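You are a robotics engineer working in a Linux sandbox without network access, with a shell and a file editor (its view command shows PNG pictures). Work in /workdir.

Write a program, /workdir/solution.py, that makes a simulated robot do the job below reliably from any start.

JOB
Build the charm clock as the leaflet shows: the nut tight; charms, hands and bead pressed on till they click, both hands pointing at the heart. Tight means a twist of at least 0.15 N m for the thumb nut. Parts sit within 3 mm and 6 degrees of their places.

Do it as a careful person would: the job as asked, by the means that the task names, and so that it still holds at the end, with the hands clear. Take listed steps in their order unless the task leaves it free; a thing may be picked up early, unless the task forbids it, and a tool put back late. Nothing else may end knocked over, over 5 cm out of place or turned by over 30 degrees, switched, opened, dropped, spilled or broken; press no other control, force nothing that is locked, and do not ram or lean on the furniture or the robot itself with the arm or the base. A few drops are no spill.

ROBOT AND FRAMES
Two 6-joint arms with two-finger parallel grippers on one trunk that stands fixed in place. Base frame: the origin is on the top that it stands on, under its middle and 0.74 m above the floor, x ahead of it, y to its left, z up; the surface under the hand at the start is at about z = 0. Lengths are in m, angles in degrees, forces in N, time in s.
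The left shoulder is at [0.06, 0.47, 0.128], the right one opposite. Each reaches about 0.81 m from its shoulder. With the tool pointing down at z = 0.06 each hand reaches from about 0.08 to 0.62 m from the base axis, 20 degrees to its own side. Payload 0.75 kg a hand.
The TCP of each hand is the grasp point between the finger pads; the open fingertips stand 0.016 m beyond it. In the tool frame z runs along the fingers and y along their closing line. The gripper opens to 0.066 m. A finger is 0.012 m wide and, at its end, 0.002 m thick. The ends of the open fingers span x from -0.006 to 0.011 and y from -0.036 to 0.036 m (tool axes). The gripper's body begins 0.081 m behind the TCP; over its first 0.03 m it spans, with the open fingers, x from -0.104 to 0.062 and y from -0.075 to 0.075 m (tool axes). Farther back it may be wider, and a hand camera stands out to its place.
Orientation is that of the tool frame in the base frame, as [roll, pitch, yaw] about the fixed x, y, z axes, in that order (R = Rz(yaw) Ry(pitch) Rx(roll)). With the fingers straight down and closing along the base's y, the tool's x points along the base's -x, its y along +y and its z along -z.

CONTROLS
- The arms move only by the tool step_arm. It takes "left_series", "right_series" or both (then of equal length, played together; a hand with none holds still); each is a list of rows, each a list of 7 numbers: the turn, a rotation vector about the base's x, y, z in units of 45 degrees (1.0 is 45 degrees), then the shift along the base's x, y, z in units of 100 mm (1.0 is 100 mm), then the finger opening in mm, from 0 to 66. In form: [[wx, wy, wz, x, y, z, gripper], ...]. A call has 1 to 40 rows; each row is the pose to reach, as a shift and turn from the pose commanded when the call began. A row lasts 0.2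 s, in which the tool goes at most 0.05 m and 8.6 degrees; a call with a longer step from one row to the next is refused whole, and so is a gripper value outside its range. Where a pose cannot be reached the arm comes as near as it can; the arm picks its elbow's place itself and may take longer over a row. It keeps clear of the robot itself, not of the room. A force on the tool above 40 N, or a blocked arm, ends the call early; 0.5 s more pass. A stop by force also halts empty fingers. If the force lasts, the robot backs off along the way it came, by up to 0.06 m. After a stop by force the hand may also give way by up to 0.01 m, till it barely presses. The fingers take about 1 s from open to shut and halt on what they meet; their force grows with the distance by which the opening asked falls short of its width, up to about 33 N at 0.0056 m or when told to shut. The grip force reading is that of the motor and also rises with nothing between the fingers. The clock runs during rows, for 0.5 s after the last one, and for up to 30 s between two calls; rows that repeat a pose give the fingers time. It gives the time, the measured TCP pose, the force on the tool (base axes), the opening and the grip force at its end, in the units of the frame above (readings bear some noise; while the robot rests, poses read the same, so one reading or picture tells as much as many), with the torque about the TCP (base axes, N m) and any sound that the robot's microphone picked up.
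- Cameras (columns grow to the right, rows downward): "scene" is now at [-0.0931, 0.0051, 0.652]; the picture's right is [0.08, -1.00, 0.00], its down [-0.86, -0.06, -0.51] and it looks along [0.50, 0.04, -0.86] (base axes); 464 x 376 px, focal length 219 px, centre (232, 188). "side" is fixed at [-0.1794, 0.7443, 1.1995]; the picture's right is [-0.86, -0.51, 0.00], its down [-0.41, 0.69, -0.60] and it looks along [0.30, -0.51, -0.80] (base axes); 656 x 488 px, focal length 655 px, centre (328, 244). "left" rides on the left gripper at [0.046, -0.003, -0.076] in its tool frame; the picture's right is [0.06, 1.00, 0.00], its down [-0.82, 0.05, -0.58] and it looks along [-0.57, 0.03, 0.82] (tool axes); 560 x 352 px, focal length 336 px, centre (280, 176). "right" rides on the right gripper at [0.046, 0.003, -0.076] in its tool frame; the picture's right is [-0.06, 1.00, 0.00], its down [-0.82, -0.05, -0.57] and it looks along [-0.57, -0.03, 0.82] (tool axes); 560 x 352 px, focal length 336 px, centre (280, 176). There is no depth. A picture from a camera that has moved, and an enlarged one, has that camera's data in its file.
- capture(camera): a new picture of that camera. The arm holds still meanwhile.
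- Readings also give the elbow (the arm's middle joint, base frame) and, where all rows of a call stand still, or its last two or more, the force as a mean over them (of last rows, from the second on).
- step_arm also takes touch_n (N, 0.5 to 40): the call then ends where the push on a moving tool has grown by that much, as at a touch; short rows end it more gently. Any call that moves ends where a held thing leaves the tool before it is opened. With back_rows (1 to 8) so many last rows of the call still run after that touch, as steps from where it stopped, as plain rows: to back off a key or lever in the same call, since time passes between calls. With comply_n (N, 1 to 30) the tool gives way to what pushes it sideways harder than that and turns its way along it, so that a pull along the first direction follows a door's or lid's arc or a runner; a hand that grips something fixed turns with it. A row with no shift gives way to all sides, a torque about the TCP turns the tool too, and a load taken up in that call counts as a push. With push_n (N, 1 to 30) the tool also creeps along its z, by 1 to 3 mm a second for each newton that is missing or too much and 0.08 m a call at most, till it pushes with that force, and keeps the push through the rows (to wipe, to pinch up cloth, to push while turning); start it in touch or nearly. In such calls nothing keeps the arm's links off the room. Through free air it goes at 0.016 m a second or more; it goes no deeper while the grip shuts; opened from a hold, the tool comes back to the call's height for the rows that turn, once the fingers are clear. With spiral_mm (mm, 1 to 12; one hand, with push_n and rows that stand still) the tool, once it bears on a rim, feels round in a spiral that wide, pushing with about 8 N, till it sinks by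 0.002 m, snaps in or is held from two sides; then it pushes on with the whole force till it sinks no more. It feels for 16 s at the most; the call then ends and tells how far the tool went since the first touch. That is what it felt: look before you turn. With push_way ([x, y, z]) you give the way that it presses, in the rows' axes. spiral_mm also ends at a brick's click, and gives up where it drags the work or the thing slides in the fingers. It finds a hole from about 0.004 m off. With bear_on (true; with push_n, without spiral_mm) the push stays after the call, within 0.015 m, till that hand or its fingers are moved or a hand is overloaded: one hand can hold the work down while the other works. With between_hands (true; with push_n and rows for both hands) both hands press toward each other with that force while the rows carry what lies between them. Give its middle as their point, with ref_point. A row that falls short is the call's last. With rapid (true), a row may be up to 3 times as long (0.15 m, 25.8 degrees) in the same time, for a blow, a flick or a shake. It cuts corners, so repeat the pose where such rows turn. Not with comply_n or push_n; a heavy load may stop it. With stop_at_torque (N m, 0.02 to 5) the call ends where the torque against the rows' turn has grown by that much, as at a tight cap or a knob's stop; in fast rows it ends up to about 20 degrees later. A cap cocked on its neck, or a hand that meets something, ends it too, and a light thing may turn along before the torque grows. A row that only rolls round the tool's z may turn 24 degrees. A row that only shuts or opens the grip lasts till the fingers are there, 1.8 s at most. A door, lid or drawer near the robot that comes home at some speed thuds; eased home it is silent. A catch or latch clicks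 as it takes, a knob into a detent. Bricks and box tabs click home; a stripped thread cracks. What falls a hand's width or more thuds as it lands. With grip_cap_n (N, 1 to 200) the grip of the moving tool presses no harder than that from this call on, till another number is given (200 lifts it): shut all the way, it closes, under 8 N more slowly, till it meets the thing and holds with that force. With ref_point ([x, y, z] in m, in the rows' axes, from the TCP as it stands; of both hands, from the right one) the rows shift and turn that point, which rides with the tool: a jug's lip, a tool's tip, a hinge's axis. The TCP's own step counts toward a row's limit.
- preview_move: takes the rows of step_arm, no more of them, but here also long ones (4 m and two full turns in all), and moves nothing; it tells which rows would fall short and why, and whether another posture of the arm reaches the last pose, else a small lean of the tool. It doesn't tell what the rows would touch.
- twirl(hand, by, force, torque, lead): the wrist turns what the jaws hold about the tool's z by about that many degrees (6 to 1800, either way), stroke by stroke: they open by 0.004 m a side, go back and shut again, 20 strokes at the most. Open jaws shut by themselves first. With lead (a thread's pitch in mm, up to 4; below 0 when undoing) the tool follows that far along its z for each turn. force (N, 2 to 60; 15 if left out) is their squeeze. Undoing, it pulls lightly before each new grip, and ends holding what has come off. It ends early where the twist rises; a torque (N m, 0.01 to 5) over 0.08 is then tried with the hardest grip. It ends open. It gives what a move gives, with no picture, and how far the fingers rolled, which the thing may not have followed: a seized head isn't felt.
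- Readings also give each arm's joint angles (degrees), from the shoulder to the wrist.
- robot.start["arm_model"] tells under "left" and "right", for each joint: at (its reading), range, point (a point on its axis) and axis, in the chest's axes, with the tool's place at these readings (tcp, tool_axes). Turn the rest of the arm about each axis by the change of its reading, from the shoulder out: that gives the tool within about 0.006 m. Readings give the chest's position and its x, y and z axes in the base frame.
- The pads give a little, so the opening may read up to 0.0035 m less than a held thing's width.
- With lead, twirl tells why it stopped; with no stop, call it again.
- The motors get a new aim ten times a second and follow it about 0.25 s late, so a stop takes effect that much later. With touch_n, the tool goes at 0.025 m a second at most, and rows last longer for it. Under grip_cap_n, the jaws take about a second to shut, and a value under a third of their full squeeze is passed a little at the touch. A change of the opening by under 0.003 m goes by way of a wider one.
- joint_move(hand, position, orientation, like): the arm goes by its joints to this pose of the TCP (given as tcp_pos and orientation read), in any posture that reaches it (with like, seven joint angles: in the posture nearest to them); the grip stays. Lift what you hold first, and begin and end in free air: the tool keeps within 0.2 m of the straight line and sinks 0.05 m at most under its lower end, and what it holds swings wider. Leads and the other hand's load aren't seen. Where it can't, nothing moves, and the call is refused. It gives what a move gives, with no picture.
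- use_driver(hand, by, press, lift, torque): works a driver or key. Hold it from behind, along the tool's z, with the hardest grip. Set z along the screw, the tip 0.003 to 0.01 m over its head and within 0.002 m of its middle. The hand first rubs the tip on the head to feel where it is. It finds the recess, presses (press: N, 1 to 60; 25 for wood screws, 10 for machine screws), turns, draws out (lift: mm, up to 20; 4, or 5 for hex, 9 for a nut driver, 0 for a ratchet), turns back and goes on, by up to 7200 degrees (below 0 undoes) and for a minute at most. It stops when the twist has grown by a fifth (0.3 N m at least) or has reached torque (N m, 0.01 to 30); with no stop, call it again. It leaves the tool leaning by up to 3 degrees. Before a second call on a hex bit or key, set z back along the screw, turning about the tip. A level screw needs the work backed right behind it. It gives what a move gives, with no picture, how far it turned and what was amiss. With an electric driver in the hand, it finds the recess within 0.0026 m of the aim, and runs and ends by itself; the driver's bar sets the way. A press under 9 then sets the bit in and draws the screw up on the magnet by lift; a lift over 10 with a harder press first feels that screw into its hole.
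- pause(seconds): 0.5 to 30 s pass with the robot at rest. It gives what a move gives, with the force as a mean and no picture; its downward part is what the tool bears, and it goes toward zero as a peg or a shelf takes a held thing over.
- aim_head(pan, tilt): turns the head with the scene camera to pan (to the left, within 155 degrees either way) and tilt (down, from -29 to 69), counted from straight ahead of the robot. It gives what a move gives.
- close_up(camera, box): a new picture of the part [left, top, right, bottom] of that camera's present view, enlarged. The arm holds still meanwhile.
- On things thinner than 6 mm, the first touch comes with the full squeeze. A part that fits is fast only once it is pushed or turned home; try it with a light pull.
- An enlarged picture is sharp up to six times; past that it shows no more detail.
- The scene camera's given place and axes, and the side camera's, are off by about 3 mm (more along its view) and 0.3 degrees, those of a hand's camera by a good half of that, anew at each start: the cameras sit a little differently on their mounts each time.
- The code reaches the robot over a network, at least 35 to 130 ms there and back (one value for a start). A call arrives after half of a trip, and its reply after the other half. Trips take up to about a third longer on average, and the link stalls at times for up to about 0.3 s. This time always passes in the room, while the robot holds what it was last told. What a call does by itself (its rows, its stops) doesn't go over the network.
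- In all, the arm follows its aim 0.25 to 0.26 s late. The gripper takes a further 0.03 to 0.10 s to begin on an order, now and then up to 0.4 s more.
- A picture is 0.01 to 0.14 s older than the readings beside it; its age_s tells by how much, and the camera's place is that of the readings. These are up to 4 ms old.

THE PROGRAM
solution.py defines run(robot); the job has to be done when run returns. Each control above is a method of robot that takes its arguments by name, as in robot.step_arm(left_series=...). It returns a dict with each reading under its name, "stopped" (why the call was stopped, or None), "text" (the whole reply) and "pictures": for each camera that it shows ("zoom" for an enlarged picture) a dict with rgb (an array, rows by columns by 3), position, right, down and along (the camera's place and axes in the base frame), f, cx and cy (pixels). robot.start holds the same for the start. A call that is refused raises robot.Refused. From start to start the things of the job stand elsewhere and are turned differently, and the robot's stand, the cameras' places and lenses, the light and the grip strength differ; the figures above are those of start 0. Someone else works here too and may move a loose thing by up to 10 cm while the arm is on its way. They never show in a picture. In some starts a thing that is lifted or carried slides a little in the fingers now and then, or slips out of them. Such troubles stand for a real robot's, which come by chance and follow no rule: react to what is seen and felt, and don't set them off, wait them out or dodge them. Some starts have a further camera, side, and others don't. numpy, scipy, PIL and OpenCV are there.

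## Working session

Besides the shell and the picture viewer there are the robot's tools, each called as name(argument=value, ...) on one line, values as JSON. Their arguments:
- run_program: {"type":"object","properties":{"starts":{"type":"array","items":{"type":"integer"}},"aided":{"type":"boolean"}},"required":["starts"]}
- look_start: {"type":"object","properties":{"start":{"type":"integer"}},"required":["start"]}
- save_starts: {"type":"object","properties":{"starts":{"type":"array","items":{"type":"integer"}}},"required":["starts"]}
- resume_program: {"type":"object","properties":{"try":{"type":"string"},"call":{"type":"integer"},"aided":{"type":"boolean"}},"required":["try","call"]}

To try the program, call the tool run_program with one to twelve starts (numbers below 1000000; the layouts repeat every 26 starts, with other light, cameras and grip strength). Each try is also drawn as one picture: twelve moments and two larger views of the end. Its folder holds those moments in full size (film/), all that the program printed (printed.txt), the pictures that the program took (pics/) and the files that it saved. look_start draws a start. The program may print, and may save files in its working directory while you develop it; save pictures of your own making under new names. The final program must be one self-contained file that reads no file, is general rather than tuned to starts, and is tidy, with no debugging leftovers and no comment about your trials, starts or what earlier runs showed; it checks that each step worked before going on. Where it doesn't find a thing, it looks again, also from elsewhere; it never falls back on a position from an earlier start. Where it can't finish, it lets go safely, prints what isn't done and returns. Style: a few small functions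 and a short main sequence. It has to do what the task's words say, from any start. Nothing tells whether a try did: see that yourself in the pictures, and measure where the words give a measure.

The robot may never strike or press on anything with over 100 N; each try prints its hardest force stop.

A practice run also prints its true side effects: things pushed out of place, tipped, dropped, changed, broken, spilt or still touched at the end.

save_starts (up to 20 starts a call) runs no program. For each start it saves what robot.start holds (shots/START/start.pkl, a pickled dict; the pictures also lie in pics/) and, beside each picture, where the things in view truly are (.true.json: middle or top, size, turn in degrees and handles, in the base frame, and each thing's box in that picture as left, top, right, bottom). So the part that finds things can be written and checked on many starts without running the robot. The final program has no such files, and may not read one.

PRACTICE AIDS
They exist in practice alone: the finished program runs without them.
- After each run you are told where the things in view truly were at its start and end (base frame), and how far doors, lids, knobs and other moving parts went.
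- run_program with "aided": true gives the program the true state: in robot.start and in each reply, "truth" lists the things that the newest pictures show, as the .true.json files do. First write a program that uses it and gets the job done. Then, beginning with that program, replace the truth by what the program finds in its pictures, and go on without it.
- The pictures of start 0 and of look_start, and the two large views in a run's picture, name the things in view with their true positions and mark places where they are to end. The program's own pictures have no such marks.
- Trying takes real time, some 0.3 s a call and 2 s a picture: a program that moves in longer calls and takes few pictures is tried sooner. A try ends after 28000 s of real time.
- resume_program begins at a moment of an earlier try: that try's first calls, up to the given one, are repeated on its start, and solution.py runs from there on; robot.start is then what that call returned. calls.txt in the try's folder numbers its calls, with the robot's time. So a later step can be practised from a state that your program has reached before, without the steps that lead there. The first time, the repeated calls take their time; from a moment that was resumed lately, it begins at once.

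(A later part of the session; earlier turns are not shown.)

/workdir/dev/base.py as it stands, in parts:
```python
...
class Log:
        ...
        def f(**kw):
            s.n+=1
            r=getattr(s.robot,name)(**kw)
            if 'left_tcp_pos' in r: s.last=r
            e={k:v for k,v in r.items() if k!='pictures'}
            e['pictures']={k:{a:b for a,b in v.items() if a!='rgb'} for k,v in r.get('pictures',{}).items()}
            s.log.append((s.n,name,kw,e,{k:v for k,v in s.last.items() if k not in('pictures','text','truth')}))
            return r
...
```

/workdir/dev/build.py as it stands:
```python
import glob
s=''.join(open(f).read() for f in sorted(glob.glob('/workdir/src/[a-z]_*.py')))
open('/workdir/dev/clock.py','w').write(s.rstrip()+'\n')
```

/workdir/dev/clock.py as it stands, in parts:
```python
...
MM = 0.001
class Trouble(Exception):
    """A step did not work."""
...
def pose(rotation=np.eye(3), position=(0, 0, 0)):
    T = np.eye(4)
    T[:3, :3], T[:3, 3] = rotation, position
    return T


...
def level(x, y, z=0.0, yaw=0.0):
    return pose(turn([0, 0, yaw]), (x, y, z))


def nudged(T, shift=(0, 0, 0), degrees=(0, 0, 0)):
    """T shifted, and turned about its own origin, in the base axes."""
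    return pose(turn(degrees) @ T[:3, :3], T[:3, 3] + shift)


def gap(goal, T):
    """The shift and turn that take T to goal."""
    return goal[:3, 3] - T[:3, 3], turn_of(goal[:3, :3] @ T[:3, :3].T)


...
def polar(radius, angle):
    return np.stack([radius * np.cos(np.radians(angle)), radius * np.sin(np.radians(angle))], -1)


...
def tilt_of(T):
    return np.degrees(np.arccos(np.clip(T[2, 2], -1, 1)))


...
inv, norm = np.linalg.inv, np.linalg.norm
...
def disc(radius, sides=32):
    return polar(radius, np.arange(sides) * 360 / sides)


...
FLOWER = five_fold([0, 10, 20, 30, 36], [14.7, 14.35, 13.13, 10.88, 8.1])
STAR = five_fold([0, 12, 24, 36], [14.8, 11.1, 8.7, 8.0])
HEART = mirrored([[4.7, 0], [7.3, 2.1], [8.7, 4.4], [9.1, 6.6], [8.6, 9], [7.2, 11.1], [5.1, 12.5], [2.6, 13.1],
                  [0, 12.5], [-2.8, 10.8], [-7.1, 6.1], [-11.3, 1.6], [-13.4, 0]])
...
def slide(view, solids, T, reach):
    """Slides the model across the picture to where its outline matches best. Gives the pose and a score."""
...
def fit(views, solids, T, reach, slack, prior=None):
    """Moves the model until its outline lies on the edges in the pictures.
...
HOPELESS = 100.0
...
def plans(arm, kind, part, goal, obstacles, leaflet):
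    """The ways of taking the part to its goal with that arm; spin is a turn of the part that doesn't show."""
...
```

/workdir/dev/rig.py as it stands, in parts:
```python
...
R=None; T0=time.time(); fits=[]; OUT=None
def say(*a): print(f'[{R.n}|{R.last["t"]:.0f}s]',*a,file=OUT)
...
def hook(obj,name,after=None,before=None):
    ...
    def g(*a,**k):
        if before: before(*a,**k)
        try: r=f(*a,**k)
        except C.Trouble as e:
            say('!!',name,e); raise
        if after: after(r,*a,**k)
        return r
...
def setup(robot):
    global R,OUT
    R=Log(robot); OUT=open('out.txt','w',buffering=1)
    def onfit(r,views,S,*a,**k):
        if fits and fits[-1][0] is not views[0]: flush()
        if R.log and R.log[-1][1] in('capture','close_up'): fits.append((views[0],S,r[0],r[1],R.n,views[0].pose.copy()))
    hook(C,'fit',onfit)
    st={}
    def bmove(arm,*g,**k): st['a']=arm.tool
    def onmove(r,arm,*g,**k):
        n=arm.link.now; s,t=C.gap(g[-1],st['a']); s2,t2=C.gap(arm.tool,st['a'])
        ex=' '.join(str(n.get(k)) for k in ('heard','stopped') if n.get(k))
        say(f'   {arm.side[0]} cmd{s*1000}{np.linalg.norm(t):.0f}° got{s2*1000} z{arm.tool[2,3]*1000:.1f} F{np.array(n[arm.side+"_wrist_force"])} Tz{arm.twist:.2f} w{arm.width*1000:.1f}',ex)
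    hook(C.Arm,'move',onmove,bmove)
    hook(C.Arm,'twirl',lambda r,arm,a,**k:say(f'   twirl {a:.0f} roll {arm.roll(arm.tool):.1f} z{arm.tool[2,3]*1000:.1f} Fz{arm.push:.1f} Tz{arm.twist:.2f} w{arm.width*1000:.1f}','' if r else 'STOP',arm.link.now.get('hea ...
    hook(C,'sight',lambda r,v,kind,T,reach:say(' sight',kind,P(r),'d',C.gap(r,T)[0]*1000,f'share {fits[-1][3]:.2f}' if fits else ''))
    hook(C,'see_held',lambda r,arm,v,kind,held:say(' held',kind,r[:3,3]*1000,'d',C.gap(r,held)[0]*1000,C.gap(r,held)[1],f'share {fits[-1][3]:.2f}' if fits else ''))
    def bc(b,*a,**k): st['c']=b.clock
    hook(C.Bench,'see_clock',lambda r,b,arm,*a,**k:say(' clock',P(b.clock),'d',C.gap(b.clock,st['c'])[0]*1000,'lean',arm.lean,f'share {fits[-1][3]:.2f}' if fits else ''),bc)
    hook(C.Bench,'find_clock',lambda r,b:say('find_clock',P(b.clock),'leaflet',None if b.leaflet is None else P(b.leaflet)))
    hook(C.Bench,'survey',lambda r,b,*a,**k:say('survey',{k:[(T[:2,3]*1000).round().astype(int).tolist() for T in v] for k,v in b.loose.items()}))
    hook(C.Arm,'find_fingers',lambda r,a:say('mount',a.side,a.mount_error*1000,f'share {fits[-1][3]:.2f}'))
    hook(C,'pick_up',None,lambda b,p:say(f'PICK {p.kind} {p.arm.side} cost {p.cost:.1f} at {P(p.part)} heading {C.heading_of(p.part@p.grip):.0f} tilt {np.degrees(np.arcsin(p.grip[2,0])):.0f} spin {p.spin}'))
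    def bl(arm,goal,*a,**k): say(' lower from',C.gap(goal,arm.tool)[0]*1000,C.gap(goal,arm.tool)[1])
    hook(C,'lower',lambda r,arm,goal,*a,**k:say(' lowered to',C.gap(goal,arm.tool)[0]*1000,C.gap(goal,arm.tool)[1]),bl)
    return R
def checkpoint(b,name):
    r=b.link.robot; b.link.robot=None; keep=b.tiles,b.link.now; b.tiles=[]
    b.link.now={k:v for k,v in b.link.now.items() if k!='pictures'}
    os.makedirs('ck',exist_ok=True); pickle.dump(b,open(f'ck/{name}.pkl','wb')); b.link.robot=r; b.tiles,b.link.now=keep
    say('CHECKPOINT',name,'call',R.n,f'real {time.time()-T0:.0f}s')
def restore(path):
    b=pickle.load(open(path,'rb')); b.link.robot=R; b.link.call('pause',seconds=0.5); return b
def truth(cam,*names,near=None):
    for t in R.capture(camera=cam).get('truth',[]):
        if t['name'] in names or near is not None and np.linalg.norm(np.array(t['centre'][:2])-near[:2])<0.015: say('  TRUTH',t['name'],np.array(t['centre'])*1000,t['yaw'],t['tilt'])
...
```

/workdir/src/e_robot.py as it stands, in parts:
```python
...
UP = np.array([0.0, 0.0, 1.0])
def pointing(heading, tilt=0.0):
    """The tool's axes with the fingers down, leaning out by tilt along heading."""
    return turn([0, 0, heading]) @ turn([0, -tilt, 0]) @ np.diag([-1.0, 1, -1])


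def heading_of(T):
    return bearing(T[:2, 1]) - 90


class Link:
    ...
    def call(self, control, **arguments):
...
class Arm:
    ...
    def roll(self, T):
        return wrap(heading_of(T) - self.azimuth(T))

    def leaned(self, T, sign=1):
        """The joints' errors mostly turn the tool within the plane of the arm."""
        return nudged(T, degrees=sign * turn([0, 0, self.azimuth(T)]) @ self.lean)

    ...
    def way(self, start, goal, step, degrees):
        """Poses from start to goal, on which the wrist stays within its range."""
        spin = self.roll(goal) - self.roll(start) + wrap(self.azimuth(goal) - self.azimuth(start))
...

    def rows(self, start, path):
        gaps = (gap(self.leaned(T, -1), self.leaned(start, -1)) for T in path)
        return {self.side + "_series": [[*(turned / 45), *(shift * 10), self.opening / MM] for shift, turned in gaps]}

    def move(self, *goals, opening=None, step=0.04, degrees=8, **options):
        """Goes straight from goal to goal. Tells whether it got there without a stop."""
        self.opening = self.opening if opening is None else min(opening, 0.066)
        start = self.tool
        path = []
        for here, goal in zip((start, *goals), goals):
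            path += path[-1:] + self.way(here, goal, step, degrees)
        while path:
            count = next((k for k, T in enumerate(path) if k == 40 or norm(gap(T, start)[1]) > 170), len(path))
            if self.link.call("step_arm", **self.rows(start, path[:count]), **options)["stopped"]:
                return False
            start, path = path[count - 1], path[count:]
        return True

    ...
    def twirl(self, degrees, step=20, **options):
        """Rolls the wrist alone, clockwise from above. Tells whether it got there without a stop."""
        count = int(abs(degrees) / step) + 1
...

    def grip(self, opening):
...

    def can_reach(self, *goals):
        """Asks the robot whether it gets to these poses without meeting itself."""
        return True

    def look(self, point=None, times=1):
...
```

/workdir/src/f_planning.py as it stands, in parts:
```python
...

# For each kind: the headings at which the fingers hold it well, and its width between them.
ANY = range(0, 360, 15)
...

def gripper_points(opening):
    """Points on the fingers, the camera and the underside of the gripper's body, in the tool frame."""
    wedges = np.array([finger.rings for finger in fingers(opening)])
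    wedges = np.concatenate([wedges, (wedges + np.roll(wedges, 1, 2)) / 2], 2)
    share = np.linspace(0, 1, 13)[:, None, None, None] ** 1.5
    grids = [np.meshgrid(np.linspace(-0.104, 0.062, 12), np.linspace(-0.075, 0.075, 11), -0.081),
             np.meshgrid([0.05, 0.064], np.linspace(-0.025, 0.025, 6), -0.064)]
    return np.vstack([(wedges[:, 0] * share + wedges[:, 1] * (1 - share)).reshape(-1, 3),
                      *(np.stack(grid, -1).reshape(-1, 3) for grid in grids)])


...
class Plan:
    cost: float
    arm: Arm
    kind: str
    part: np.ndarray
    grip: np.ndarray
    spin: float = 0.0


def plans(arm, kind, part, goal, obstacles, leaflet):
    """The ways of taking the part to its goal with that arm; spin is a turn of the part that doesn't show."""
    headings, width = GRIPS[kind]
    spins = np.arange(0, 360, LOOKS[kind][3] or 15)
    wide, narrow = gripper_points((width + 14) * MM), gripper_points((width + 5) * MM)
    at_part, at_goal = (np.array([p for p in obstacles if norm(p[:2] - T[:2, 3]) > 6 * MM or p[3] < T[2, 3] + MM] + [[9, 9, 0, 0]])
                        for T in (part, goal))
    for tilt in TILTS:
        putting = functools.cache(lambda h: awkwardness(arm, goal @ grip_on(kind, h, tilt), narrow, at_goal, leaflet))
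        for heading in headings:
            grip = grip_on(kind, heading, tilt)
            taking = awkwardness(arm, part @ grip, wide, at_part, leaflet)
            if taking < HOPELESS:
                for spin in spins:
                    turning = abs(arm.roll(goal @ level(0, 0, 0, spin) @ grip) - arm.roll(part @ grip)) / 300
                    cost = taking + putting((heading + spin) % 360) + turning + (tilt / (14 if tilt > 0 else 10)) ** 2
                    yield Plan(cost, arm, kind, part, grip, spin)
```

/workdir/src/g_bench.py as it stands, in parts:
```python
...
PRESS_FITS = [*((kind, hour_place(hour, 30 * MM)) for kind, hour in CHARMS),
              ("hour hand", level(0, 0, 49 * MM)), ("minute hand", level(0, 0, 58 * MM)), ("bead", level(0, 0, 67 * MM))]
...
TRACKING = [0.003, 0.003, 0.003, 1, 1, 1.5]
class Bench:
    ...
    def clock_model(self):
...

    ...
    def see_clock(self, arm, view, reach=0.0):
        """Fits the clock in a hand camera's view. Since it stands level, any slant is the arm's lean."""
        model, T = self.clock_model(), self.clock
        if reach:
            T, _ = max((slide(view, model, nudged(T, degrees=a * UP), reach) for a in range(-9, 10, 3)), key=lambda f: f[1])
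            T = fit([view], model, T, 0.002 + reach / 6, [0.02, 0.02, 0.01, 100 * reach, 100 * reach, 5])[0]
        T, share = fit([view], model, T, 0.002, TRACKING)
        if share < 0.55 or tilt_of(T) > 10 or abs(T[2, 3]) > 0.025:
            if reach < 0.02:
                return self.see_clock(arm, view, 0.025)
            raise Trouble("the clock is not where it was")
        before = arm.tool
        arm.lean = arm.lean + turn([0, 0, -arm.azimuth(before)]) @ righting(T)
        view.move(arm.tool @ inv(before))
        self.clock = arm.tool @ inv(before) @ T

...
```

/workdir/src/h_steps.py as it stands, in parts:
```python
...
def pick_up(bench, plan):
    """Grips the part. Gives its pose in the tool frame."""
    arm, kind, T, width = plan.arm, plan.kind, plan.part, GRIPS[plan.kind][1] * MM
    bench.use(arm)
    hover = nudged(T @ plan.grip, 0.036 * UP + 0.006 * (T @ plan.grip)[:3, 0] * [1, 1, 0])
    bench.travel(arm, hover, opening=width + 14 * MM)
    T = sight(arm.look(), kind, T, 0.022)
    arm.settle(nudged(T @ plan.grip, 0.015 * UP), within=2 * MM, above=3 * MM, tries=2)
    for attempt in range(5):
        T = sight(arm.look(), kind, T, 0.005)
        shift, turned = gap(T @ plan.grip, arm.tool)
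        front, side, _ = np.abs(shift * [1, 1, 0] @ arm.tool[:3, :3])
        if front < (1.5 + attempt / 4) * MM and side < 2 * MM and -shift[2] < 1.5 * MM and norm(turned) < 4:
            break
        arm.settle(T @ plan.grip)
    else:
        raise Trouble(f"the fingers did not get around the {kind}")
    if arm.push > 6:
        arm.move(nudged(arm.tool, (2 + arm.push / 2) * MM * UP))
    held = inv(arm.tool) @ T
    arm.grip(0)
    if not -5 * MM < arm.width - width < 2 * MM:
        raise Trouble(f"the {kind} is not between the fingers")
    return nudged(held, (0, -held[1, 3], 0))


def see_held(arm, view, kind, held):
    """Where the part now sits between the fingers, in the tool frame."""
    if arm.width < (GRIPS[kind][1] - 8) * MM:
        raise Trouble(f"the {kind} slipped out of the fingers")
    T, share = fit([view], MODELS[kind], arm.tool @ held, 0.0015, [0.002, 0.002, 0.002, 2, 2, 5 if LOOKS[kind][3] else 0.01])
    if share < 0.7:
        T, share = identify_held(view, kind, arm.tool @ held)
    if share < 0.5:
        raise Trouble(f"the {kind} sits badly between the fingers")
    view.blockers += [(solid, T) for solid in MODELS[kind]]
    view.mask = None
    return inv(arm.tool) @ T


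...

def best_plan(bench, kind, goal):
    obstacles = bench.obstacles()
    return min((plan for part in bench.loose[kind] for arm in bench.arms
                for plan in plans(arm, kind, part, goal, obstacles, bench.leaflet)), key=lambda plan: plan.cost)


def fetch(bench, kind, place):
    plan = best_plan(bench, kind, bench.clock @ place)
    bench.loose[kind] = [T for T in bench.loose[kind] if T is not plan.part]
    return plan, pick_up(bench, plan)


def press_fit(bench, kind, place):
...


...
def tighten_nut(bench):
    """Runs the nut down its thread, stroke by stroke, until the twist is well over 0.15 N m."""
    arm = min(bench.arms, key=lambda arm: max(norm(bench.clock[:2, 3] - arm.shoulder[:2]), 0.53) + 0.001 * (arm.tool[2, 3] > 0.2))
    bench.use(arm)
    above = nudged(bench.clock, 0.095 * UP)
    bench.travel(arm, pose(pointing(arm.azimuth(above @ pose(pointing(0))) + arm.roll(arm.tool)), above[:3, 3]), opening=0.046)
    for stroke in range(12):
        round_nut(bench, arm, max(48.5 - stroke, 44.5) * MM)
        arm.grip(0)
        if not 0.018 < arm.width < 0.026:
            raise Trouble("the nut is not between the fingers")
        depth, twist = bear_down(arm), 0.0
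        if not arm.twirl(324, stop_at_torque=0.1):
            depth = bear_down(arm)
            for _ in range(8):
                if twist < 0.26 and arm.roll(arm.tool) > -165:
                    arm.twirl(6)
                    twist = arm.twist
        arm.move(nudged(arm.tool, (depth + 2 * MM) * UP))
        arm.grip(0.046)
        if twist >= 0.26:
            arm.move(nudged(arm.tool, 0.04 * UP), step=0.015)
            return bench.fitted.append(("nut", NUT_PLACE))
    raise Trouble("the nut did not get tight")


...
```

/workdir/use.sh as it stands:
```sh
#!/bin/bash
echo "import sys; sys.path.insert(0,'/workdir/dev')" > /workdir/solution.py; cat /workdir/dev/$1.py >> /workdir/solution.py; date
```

run_program(starts=[1])

```text
start 1: the program ran to its end; ended at 7 s after 25 calls; force stops 0; side effects: none; picture: runs/023_start1/film.png
truly, at the start (base frame, m): clock case middle [0.281, 0.035, 0.037], turned -165.0 degrees; clock dial middle [0.271, 0.45, 0.016], turned 83.0 degrees; flower charm middle [0.111, -0.054, 0.006], turned -2.0 degrees; star charm middle [0.025, -0.099, 0.006], turned 94.0 degrees; flower charm middle [0.102, -0.197, 0.006], turned 143.0 degrees; heart charm middle [0.038, -0.345, 0.006], turned -75.0 degrees; flower charm middle [0.14, -0.131, 0.006], turned -173.0 degrees; flower charm middle [0.223, -0.24, 0.006], turned -90.0 degrees; star charm middle [0.376, -0.193, 0.006], turned -11.0 degrees; flower charm middle [0.208, -0.368, 0.006], turned -98.0 degrees; flower charm middle [0.26, -0.142, 0.006], turned 0.0 degrees; star charm middle [0.284, -0.189, 0.006], turned 6.0 degrees; flower charm middle [0.281, -0.262, 0.006], turned -6.0 degrees; flower charm middle [0.374, -0.313, 0.006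], turned -98.0 degrees; hour hand middle [0.15, 0.278, 0.005], turned -19.0 degrees; minute hand middle [0.033, 0.26, 0.004], turned 12.0 degrees
truly, at the end (base frame, m): clock case middle [0.281, 0.035, 0.037], turned -165.0 degrees; clock dial middle [0.271, 0.45, 0.016], turned 83.0 degrees; flower charm middle [0.111, -0.054, 0.006], turned -2.0 degrees; star charm middle [0.025, -0.099, 0.006], turned 94.0 degrees; flower charm middle [0.102, -0.197, 0.006], turned 143.0 degrees; heart charm middle [0.038, -0.345, 0.006], turned -75.0 degrees; flower charm middle [0.14, -0.131, 0.006], turned -173.0 degrees; flower charm middle [0.223, -0.24, 0.006], turned -90.0 degrees; star charm middle [0.376, -0.193, 0.006], turned -11.0 degrees; flower charm middle [0.208, -0.368, 0.006], turned -98.0 degrees; flower charm middle [0.26, -0.142, 0.006], turned 0.0 degrees; star charm middle [0.284, -0.189, 0.006], turned 6.0 degrees; flower charm middle [0.281, -0.262, 0.006], turned -6.0 degrees; flower charm middle [0.374, -0.313, 0.006], turned -98.0 degrees; hour hand middle [0.15, 0.278, 0.005], turned -19.0 degrees; minute hand middle [0.033, 0.26, 0.004], turned 12.0 degrees
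```

```bash
cd /workdir; cut -c1-700 runs/023_start1/out.txt
```

```text
[1|2s]    r cmd[ -27.9 -189.6   55.3]1° got[ -26.0 -189.5   50.4] z275.1 F[ 1.9  0.7 -0.9] Tz0.00 w66.1 
[2|4s]    l cmd[-14.5 398.0  57.0]1° got[-12.0 397.7  58.5] z281.5 F[ 1.8  0.5 -0.2] Tz0.02 w66.1 
[3|4s] 0.1715 -0.403 0.02 29 0 0 0.3s {'stopped': None, 'text': "right hand would fall short: row 2 (row 2: the arm would meet the robot's body; short by 0.015 m and 0.0 degrees; no clear posture reaches the last pose from here; it does with the tool turned by [-14.0, 4.0, 0.0] degrees about the base axes)", 'right hand would fall short': "row 2 (row 2: the arm would meet the robot's body; short by 0.015 m and 0.0 degrees; no clear posture reaches the last pose from here; it does with the tool turned by [-14.0, 4.0, 0.0] degrees about the base axes)"}
[4|4s] 0.1715 -0.403 0.02 29 -12 0 0.3s {'stopped': None, 'text': 'every row is in reach', 'every row is in reach': ''}
[5|4s] 0.1715 -0.403 0.02 29 -24 0 0.2s {'stopped': None, 'text': 'every row is in reach', 'every row is in reach': ''}
[6|4s] 0.1715 -0.403 0.02 29 15 0 0.3s {'stopped': None, 'text': "right hand would fall short: row 2 (row 2: the arm would meet the robot's body; short by 0.039 m and 0.0 degrees; no clear posture reaches the last pose from here; it does with the tool turned by [-14.0, 26.0, 0.0] degrees about the base axes)", 'right hand would fall short': "row 2 (row 2: the arm would meet the robot's body; short by 0.039 m and 0.0 degrees; no clear posture reaches the last pose from here; it does with the tool turned by [-14.0, 26.0, 0.0] degrees about the base axes)"}
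[7|4s] 0.1715 -0.403 0.02 119 0 0 0.4s {'stopped': None, 'text': "right hand would fall short: row 1, 2 (row 1: the arm would meet the robot's body; short by 0.016 m and 7.0 degrees; no clear posture reaches the last pose from here)", 'right hand would fall short': "row 1, 2 (row 1: the arm would meet the robot's body; short by 0.016 m and 7.0 degrees; no clear posture reaches the last pose from here)"}
[8|4s] 0.1715 -0.403 0.02 -61 0 0 0.7s {'stopped': None, 'text': "right hand would fall short: row 1, 2 (row 1: the arm would meet the robot's body; short by 0.018 m and 4.0 degrees; no clear posture reaches the last pose from here)", 'right hand would fall short': "row 1, 2 (row 1: the arm would meet the robot's body; short by 0.018 m and 4.0 degrees; no clear posture reaches the last pose from here)"}
[9|4s] 0.1715 -0.403 0.02 -130 0 1.5 0.4s {'stopped': None, 'text': "right hand would fall short: row 2 (row 2: the arm would meet the robot's body; short by 0.059 m and 0.0 degrees; no clear posture reaches the last pose from here; it does with the tool turned by [-3.0, 30.0, -1.0] degrees about the base axes)", 'right hand would fall short': "row 2 (row 2: the arm would meet the robot's body; short by 0.059 m and 0.0 degrees; no clear posture reaches the last pose from here; it does with the tool turned by [-3.0, 30.0, -1.0] degrees about the base axes)"}
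[10|4s] 0.1715 -0.403 0.02 -130 15 100.0 0.4s {'stopped': None, 'text': "right hand would fall short: row 1, 2 (row 1: the arm would meet the robot's body; short by 0.012 m and 6.0 degrees; no clear posture reaches the last pose from here; it does with the tool turned by [-2.0, 15.0, -3.0] degrees about the base axes)", 'right hand would fall short': "row 1, 2 (row 1: the arm would meet the robot's body; short by 0.012 m and 6.0 degrees; no clear posture reaches the last pose from here; it does with the tool turned by [-2.0, 15.0, -3.0] degrees about the base axes)"}
[11|4s] 0.1715 -0.403 0.02 119 15 0 0.3s {'stopped': None, 'text': "right hand would fall short: row 1, 2 (row 1: the arm would meet the robot's body; short by 0.018 m and 8.0 degrees; no clear posture reaches the last pose from here)", 'right hand would fall short': "row 1, 2 (row 1: the arm would meet the robot's body; short by 0.018 m and 8.0 degrees; no clear posture reaches the last pose from here)"}
[12|4s] 0.1715 -0.403 0.02 119 -15 0 0.4s {'stopped': None, 'text': "right hand would fall short: row 1, 2 (row 1: the arm would meet the robot's body; short by 0.017 m and 8.0 degrees; no clear posture reaches the last pose from here)", 'right hand would fall short': "row 1, 2 (row 1: the arm would meet the robot's body; short by 0.017 m and 8.0 degrees; no clear posture reaches the last pose from here)"}
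[13|4s] 0.025 -0.099 0.02 0 0 0 0.4s {'stopped': None, 'text': "right hand would fall short: row 2 (row 2: the arm would meet the robot's body; short by 0.007 m and 0.0 degrees; no clear posture reaches the last pose from here; it does with the tool turned by [11.0, 11.0, 0.0] degrees about the base axes)", 'right hand would fall short': "row 2 (row 2: the arm would meet the robot's body; short by 0.007 m and 0.0 degrees; no clear posture reaches the last pose from here; it does with the tool turned by [11.0, 11.0, 0.0] degrees about the base axes)"}
[14|4s] 0.025 -0.099 0.02 90 0 0 0.3s {'stopped': None, 'text': "right hand would fall short: row 2 (row 2: the arm would meet the robot's body; short by 0.024 m and 0.0 degrees; no clear posture reaches the last pose from here; it does with the tool turned by [-11.0, 11.0, 0.0] degrees about the base axes)", 'right hand would fall short': "row 2 (row 2: the arm would meet the robot's body; short by 0.024 m and 0.0 degrees; no clear posture reaches the last pose from here; it does with the tool turned by [-11.0, 11.0, 0.0] degrees about the base axes)"}
[15|4s] 0.025 -0.099 0.02 90 20 0 0.3s {'stopped': None, 'text': 'every row is in reach', 'every row is in reach': ''}
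[16|4s] 0.025 -0.099 0.02 180 0 0 0.3s {'stopped': None, 'text': "right hand would fall short: row 2 (row 2: the arm would meet the robot's body; short by 0.006 m and 0.0 degrees; no clear posture reaches the last pose from here; it does with the tool turned by [15.0, 0.0, 0.0] degrees about the base axes)", 'right hand would fall short': "row 2 (row 2: the arm would meet the robot's body; short by 0.006 m and 0.0 degrees; no clear posture reaches the last pose from here; it does with the tool turned by [15.0, 0.0, 0.0] degrees about the base axes)"}
[17|4s] 0.025 -0.099 0.02 -30 0 0 0.3s {'stopped': None, 'text': 'every row is in reach', 'every row is in reach': ''}
[18|4s] 0.025 -0.099 0.02 180 20 0 0.4s {'stopped': None, 'text': 'every row is in reach', 'every row is in reach': ''}
[19|4s] 0.038 -0.345 0.02 0 0 0 0.4s {'stopped': None, 'text': "right hand would fall short: row 1, 2 (row 1: the arm would meet the robot's body; short by 0.035 m and 0.0 degrees; no clear posture reaches the last pose from here)", 'right hand would fall short': "row 1, 2 (row 1: the arm would meet the robot's body; short by 0.035 m and 0.0 degrees; no clear posture reaches the last pose from here)"}
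[20|4s] 0.038 -0.345 0.02 90 0 0 0.4s {'stopped': None, 'text': "right hand would fall short: row 2 (row 2: the arm would meet the robot's body; short by 0.021 m and 0.0 degrees; no clear posture reaches the last pose from here; it does with the tool turned by [-15.0, 0.0, 0.0] degrees about the base axes)", 'right hand would fall short': "row 2 (row 2: the arm would meet the robot's body; short by 0.021 m and 0.0 degrees; no clear posture reaches the last pose from here; it does with the tool turned by [-15.0, 0.0, 0.0] degrees about the base axes)"}
[21|4s] 0.038 -0.345 0.02 90 -20 0 0.4s {'stopped': None, 'text': "right hand would fall short: row 1, 2 (row 1: the arm would meet the robot's body; short by 0.028 m and 7.0 degrees; another posture of the arm reaches the last pose)", 'right hand would fall short': "row 1, 2 (row 1: the arm would meet the robot's body; short by 0.028 m and 7.0 degrees; another posture of the arm reaches the last pose)"}
[22|4s] 0.038 -0.345 0.02 180 0 0 0.5s {'stopped': None, 'text': "right hand would fall short: row 1, 2 (row 1: the arm would meet the robot's body; short by 0.032 m and 16.0 degrees; no clear posture reaches the last pose from here)", 'right hand would fall short': "row 1, 2 (row 1: the arm would meet the robot's body; short by 0.032 m and 16.0 degrees; no clear posture reaches the last pose from here)"}
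[23|4s] 0.4 0.1 0.02 60 0 167.4 0.4s {'stopped': None, 'text': 'right hand would fall short: row 1, 2 (row 1: the arm is stretched; short by 0.097 m and 9.0 degrees; no clear posture reaches the last pose from here; it does with the tool turned by [26.0, -15.0, 0.0] degrees about the base axes)', 'right hand would fall short': 'row 1, 2 (row 1: the arm is stretched; short by 0.097 m and 9.0 degrees; no clear posture reaches the last pose from here; it does with the tool turned by [26.0, -15.0, 0.0] degrees about the base axes)'}
[24|4s] 0.4 0.1 0.02 60 30 1.3 0.3s {'stopped': None, 'text': 'every row is in reach', 'every row is in reach': ''}
[25|4s] 0.3 -0.2 0.02 -130 0 100.0 0.3s {'stopped': None, 'text': 'right hand would fall short: row 1, 2 (row 1: joint 6 at its end (1 is at the shoulder); short by 0.007 m and 3.0 degrees; no clear posture reaches the last pose from here; it does with the tool turned by [10.0, 11.0, 0.0] degrees about the base axes)', 'right hand would fall short': 'row 1, 2 (row 1: joint 6 at its end (1 is at the shoulder); short by 0.007 m and 3.0 degrees; no clear posture reaches the last pose from here; it does with the tool turned by [10.0, 11.0, 0.0] degrees about the base axes)'}
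[25|4s] END real 13s
```

```bash
cd /workdir; python3 - <<'E'
p='src/e_robot.py'; s=open(p).read()
s=s.replace('''        """Asks the robot whether it gets to these poses without meeting itself."""
        return True
''','''        """Asks the robot whether it gets through these poses without meeting itself."""
        path = [T for here, goal in zip((self.tool, *goals), goals) for T in self.way(here, goal, 0.3, 80)]
        return "short" not in self.link.call("preview_move", **self.rows(self.tool, path))["text"]
''')
open(p,'w').write(s)
p='src/g_bench.py'; s=open(p).read()
a=s.index('        model, T = self.clock_model(), self.clock'); b=s.index('        before = arm.tool')
s=s[:a]+'''        model, best = self.clock_model(), (self.clock, 0.0)
        for reach in (reach, 0.012, 0.03):
            T = self.clock
            if reach:
                T, _ = max((slide(view, model, nudged(T, degrees=a * UP), reach) for a in range(-12, 13, 3)), key=lambda f: f[1])
                T = fit([view], model, T, 0.002 + reach / 6, [0.02, 0.02, 0.01, 100 * reach, 100 * reach, 5])[0]
            best = max(best, fit([view], model, T, 0.002, TRACKING), key=lambda found: found[1])
            if best[1] > 0.85:
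                break
        T, share = best
        if share < 0.6 or tilt_of(T) > 10 or abs(T[2, 3]) > 0.025:
            raise Trouble("the clock is not where it was")
'''+s[b:]
open(p,'w').write(s)
p='src/h_steps.py'; s=open(p).read()
a=s.index('def best_plan'); b=s.index('def fetch')
s=s[:a]+'''def approach(arm, T):
    """The way down to a pose and up again, with some room toward the robot's own body."""
    body = min((arm.shoulder, np.zeros(3)), key=lambda point: norm(point[:2] - T[:2, 3]))
    inward = (body - T[:3, 3]) * [1, 1, 0]
    over = nudged(T, 0.055 * UP)
    return over, nudged(T, 0.01 * (inward / norm(inward) - 0.5 * UP)), over


def best_plan(bench, kind, goal):
    obstacles = bench.obstacles()
    found = [plan for part in bench.loose[kind] for arm in bench.arms
             for plan in plans(arm, kind, part, goal, obstacles, bench.leaflet) if plan.cost < HOPELESS]
    refused = set()
    for plan in sorted(found, key=lambda plan: plan.cost):
        arm, ends = plan.arm, (plan.part @ plan.grip, goal @ level(0, 0, 0, plan.spin) @ plan.grip)
        keys = [(arm.side, *T.round(4).flat) for T in ends]
        if refused.isdisjoint(keys):
            refused.update(key for key, T in zip(keys, ends) if not arm.can_reach(*approach(arm, T)))
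            if refused.isdisjoint(keys):
                return plan


'''+s[b:]
s=s.replace('''            for _ in range(8):
                if twist < 0.26 and arm.roll(arm.tool) > -165:
                    arm.twirl(6)
                    twist = arm.twist
        arm.move(nudged(arm.tool, (depth + 2 * MM) * UP))
        arm.grip(0.046)
        if twist >= 0.26:''','''            for _ in range(5):
                if twist < 0.32 and arm.roll(arm.tool) > -166:
                    arm.twirl(5)
                    twist = max(twist, arm.twist)
        arm.move(nudged(arm.tool, 6 * MM * UP))
        arm.move(nudged(arm.tool, (depth - 3 * MM) * UP), opening=0.046)
        if twist >= 0.24:''')
open(p,'w').write(s)
p='dev/rig.py'; s=open(p).read()
s=s.replace("    hook(C,'sight'","""    hook(C.Arm,'can_reach',lambda r,arm,*g:r or say('  preview',arm.side,g[1][:3,3]*1000,f'{C.heading_of(g[1]):.0f}',R.log[-1][3]['text'][25:110]))
    hook(C,'sight'""",1)
s=s.replace("for k in ('heard','stopped') if n.get(k))","for k in ('heard','stopped',arm.side+' hand out of reach, approached as far as the arm can') if n.get(k))")
open(p,'w').write(s)
E
python3 dev/build.py
cat > dev/t3.py <<'E'
from rig import *
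@guarded
def run(robot):
    b=restore('/workdir/runs/022_start55/ck/tight.pkl')
    for i,(kind,place) in enumerate(C.PRESS_FITS[:5]):
        C.press_fit(b,kind,place)
        truth('right','clock case',near=(b.clock@place)[:3,3]); checkpoint(b,f'p{i}')
E
./use.sh t3
```

```text
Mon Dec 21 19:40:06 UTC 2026
```

resume_program(try="022_start55", call=181, aided=true)

```text
start 55: the program ran to its end; ended at 200 s after 29 calls; force stops 0; side effects: none; picture: runs/024_start55/film.png
truly, at the start (base frame, m): clock case middle [0.205, -0.023, 0.037], turned -88.0 degrees; clock dial middle [0.343, 0.289, 0.02], turned 6.0 degrees; thumb nut middle [0.111, 0.172, 0.005], turned -151.0 degrees; flower charm middle [0.178, -0.199, 0.006], turned -17.0 degrees; star charm middle [0.18, -0.258, 0.006], turned -157.0 degrees; flower charm middle [0.099, -0.242, 0.006], turned 112.0 degrees; heart charm middle [0.172, -0.396, 0.006], turned 118.0 degrees; flower charm middle [0.255, -0.183, 0.006], turned 55.0 degrees; flower charm middle [0.261, -0.25, 0.006], turned -23.0 degrees; star charm middle [0.235, -0.31, 0.006], turned 84.0 degrees; flower charm middle [0.254, -0.367, 0.006], turned -180.0 degrees; flower charm middle [0.398, -0.172, 0.006], turned 125.0 degrees; star charm middle [0.316, -0.249, 0.006], turned 166.0 degrees; flower charm middle [0.396, -0.307, 0.006], turned -155.0 degrees; flower charm middle [0.299, -0.331, 0.006], turned -85.0 degrees; hour hand middle [0.17, 0.193, 0.005], turned -8.0 degrees
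truly, at the end (base frame, m): clock case middle [0.198, 0.002, 0.037], turned -81.0 degrees; clock dial middle [0.198, 0.001, 0.032], turned -81.0 degrees; thumb nut middle [0.198, 0.002, 0.044], turned -160.0 degrees; flower charm middle [0.178, -0.199, 0.006], turned -17.0 degrees; star charm middle [0.18, -0.258, 0.006], turned -157.0 degrees; flower charm middle [0.099, -0.242, 0.006], turned 112.0 degrees; heart charm middle [0.172, -0.396, 0.006], turned 118.0 degrees; flower charm middle [0.255, -0.183, 0.006], turned 55.0 degrees; flower charm middle [0.261, -0.25, 0.006], turned -23.0 degrees; star charm middle [0.235, -0.31, 0.006], turned 84.0 degrees; flower charm middle [0.254, -0.367, 0.006], turned -180.0 degrees; flower charm middle [0.398, -0.172, 0.006], turned 125.0 degrees; flower charm middle [0.396, -0.307, 0.006], turned -155.0 degrees; flower charm middle [0.299, -0.331, 0.006], turned -85.0 degrees; hour hand middle [0.17, 0.193, 0.005], turned -8.0 degrees; minute hand middle [0.157, 0.341, 0.004], turned -34.0 degrees
Traceback (most recent call last):
  File "/workdir/dev/clock.py", line 1037, in press_fit
    plan, held = fetch(bench, kind, place)
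                 ~~~~~^^^^^^^^^^^^^^^^^^^^
  File "/workdir/dev/clock.py", line 1032, in fetch
    bench.loose[kind] = [T for T in bench.loose[kind] if T is not plan.part]
                                                                  ^^^^^^^^^
AttributeError: 'NoneType' object has no attribute 'part'
```

```bash
cd /workdir; cut -c1-140 runs/024_start55/out.txt
```

```text
[2|198s]   preview right [ 165.6 -402.4   13.6] 29 rt: row 2 (row 2: the arm would meet the robot's body; short by 0.027 m and 0.0 degre
[3|198s]   preview right [258.5  16.7  43.6] -167 rt: row 3, 4, 5 (row 3: joint 6 at its end (1 is at the shoulder); short by 0.034 m a
[4|198s]   preview right [ 164.3 -406.3   13.6] -61 rt: row 1, 2, 3 (row 1: the arm would meet the robot's body; short by 0.033 m and 8.0
[6|198s]   preview right [ 163.3 -404.5   14.8] -61 rt: row 1, 2, 3 (row 1: the arm would meet the robot's body; short by 0.032 m and 7.0
[8|198s]   preview right [ 161.7 -401.4   13.6] -241 rt: row 2, 3, 4 (row 2: the arm would meet the robot's body; short by 0.031 m and 13.
[11|198s]   preview right [256.0  16.2  43.7] -167 rt: row 3, 4, 5 (row 3: joint 6 at its end (1 is at the shoulder); short by 0.035 m a
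[12|198s]   preview right [ 160.6 -399.3   13.7] -241 rt: row 2, 3, 4 (row 2: the arm would meet the robot's body; short by 0.032 m and 15.
[14|198s]   preview right [ 163.7 -403.5   14.8] 29 rt: row 2, 3 (row 2: the arm would meet the robot's body; short by 0.044 m and 0.0 de
[15|198s]   preview right [260.7  17.2  44.8] -167 rt: row 3, 4, 5 (row 3: joint 6 at its end (1 is at the shoulder); short by 0.033 m a
[16|198s]   preview right [ 162.4 -402.6   15.4] -61 rt: row 2, 3, 4 (row 2: the arm would meet the robot's body; short by 0.033 m and 8.0
[18|198s]   preview right [ 162.7 -403.2   14.8] -241 rt: row 2, 3, 4 (row 2: the arm would meet the robot's body; short by 0.031 m and 14.
[20|198s]   preview right [ 161.6 -401.2   15.5] -61 rt: row 2, 3, 4 (row 2: the arm would meet the robot's body; short by 0.033 m and 8.0
[23|198s]   preview right [253.7  15.7  43.1] -167 rt: row 3, 4, 5 (row 3: joint 6 at its end (1 is at the shoulder); short by 0.037 m a
[24|198s]   preview right [ 165.5 -408.4   13.7] -61 rt: row 1, 2, 3 (row 1: the arm would meet the robot's body; short by 0.033 m and 8.0
[26|198s]   preview right [ 159.6 -397.4   13.1] -241 rt: row 2, 3, 4 (row 2: the arm would meet the robot's body; short by 0.034 m and 15.
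[28|198s]   preview right [ 161.7 -404.6   15.4] 29 rt: row 2, 3 (row 2: the arm would meet the robot's body; short by 0.054 m and 0.0 de
[29|198s]   preview right [262.9  17.7  45.4] -167 rt: row 3, 4, 5 (row 3: joint 6 at its end (1 is at the shoulder); short by 0.033 m a
Traceback (most recent call last):
  File "/workdir/dev/rig.py", line 74, in run
    try: f(R)
         ~^^^
  File "solution.py", line 7, in run
    C.press_fit(b,kind,place)
    ~~~~~~~~~~~^^^^^^^^^^^^^^
  File "/workdir/dev/clock.py", line 1037, in press_fit
    plan, held = fetch(bench, kind, place)
                 ~~~~~^^^^^^^^^^^^^^^^^^^^
  File "/workdir/dev/clock.py", line 1032, in fetch
    bench.loose[kind] = [T for T in bench.loose[kind] if T is not plan.part]
                                                                  ^^^^^^^^^
AttributeError: 'NoneType' object has no attribute 'part'
[29|198s] END real 210s
```

```bash
cd /workdir; python3 - <<'E'
p='src/e_robot.py'; s=open(p).read()
a=s.index('    def rows('); b=s.index('    def move(')
s=s[:a]+'''    def rows(self, start, path):
        """The path as steps from start. A turn goes on counting beyond 180 degrees."""
        rows, before = [], np.zeros(3)
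        for T in path:
            shift, turned = gap(self.leaned(T, -1), self.leaned(start, -1))
            before = min((turned, turned * (1 - 360 / max(norm(turned), 1e-9))), key=lambda v: norm(v - before))
            rows.append([*(before / 45), *(shift * 10), self.opening / MM])
        return {self.side + "_series": rows}

'''+s[b:]
open(p,'w').write(s)

p='src/f_planning.py'; s=open(p).read()
a=s.index('# For each kind: the headings'); b=s.index('def gripper_points')
s=s[:a]+'''# For each kind: the headings at which the fingers hold it well, and the outline (mm) that they close on.
ANY, ACROSS_TIPS = range(0, 360, 15), range(18, 360, 36)
ALONG_BLADE = (0, 20, -20, 40, -40, 180, 160, -160, 140, -140)
GRIPS = {"dial": (ANY, disc(18)), "nut": (ANY, disc(11.5)), "bead": (ANY, disc(8)),
         "heart": ((0, 43, 90, 137, 180, 223, 270, 317), HEART), "star": (ACROSS_TIPS, STAR),
         "blue flower": (ACROSS_TIPS, FLOWER), "pink flower": (ACROSS_TIPS, FLOWER),
         "hour hand": (ALONG_BLADE, disc(8)), "minute hand": (ALONG_BLADE, disc(8))}
TILTS = (0, 10, 20, 28, -12, -24)
HOPELESS = 100.0


def sides(kind, heading):
    """Where the fingers meet the part, along their closing line."""
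    reach = GRIPS[kind][1] @ polar(MM, heading + 90)
    return reach.min(), reach.max()


def grip_on(kind, heading, tilt):
    """The tool's pose in the part's frame: the pads across its axis, the fingertips 3 mm above its foot."""
    R = pointing(heading, tilt)
    height = (6 if kind == "dial" else 0) + 3 + 5 * abs(R[2, 0]) - 3 * R[2, 2]
    return pose(R, (height * UP - R @ [2 if kind == "nut" else 3, 0, 12.6]) * MM + R[:, 1] * np.mean(sides(kind, heading)))


'''+s[b:]
s=s.replace('''    grip: np.ndarray
    spin: float = 0.0
''','''    grip: np.ndarray
    spin: float

    @property
    def width(self):
        return np.ptp(sides(self.kind, heading_of(self.grip)))
''')
s=s.replace('''    headings, width = GRIPS[kind]
''','''    headings, width = GRIPS[kind][0], np.ptp(sides(kind, GRIPS[kind][0][0]))
''').replace('gripper_points((width + 14) * MM), gripper_points((width + 5) * MM)','gripper_points(width + 14 * MM), gripper_points(width + 5 * MM)')
open(p,'w').write(s)

p='src/h_steps.py'; s=open(p).read()
s=s.replace('plan.part, GRIPS[plan.kind][1] * MM','plan.part, plan.width')
s=s.replace('return nudged(held, (0, -held[1, 3], 0))','return nudged(held, (0, inv(plan.grip)[1, 3] - held[1, 3], 0))')
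s=s.replace('if arm.width < (GRIPS[kind][1] - 8) * MM:','if arm.width < 8 * MM:')
open(p,'w').write(s)
E
python3 dev/build.py; ./use.sh t3
```

```text
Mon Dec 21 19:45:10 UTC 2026
```

resume_program(try="022_start55", call=181, aided=true)

```text
start 55: the program ran to its end; ended at 366 s after 218 calls; force stops 0; side effects: ck dial is still touched; ck charm12 is still touched; picture: runs/025_start55/film.png
truly, at the start (base frame, m): clock case middle [0.205, -0.023, 0.037], turned -88.0 degrees; clock dial middle [0.343, 0.289, 0.02], turned 6.0 degrees; thumb nut middle [0.111, 0.172, 0.005], turned -151.0 degrees; flower charm middle [0.178, -0.199, 0.006], turned -17.0 degrees; star charm middle [0.18, -0.258, 0.006], turned -157.0 degrees; flower charm middle [0.099, -0.242, 0.006], turned 112.0 degrees; heart charm middle [0.172, -0.396, 0.006], turned 118.0 degrees; flower charm middle [0.255, -0.183, 0.006], turned 55.0 degrees; flower charm middle [0.261, -0.25, 0.006], turned -23.0 degrees; star charm middle [0.235, -0.31, 0.006], turned 84.0 degrees; flower charm middle [0.254, -0.367, 0.006], turned -180.0 degrees; flower charm middle [0.398, -0.172, 0.006], turned 125.0 degrees; star charm middle [0.316, -0.249, 0.006], turned 166.0 degrees; flower charm middle [0.396, -0.307, 0.006], turned -155.0 degrees; flower charm middle [0.299, -0.331, 0.006], turned -85.0 degrees; hour hand middle [0.17, 0.193, 0.005], turned -8.0 degrees
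truly, at the end (base frame, m): clock case middle [0.101, -0.066, 0.037], turned -79.0 degrees; clock dial middle [0.101, -0.067, 0.032], turned -78.0 degrees; thumb nut middle [0.101, -0.066, 0.044], turned -158.0 degrees; flower charm middle [0.178, -0.199, 0.006], turned -17.0 degrees; star charm middle [0.18, -0.258, 0.006], turned -157.0 degrees; flower charm middle [0.099, -0.242, 0.006], turned 112.0 degrees; heart charm middle [0.15, -0.007, 0.038], turned -35.0 degrees; flower charm middle [0.255, -0.183, 0.006], turned 55.0 degrees; flower charm middle [0.261, -0.25, 0.006], turned -23.0 degrees; star charm middle [0.235, -0.31, 0.006], turned 84.0 degrees; flower charm middle [0.254, -0.367, 0.006], turned -180.0 degrees; flower charm middle [0.398, -0.172, 0.006], turned 125.0 degrees; star charm middle [0.316, -0.249, 0.006], turned 166.0 degrees; flower charm middle [0.396, -0.307, 0.006], turned -155.0 degrees; flower charm middle [0.299, -0.331, 0.006], turned -85.0 degrees; hour hand middle [0.17, 0.193, 0.005], turned -8.0 degrees
Traceback (most recent call last):
  File "/workdir/dev/clock.py", line 1054, in press_fit
    press_on(bench, plan, held, place)
    ~~~~~~~~^^^^^^^^^^^^^^^^^^^^^^^^^^
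  File "/workdir/dev/clock.py", line 1021, in press_on
    raise Trouble(f"the {kind} did not click")
clock.Trouble: the heart did not click
```

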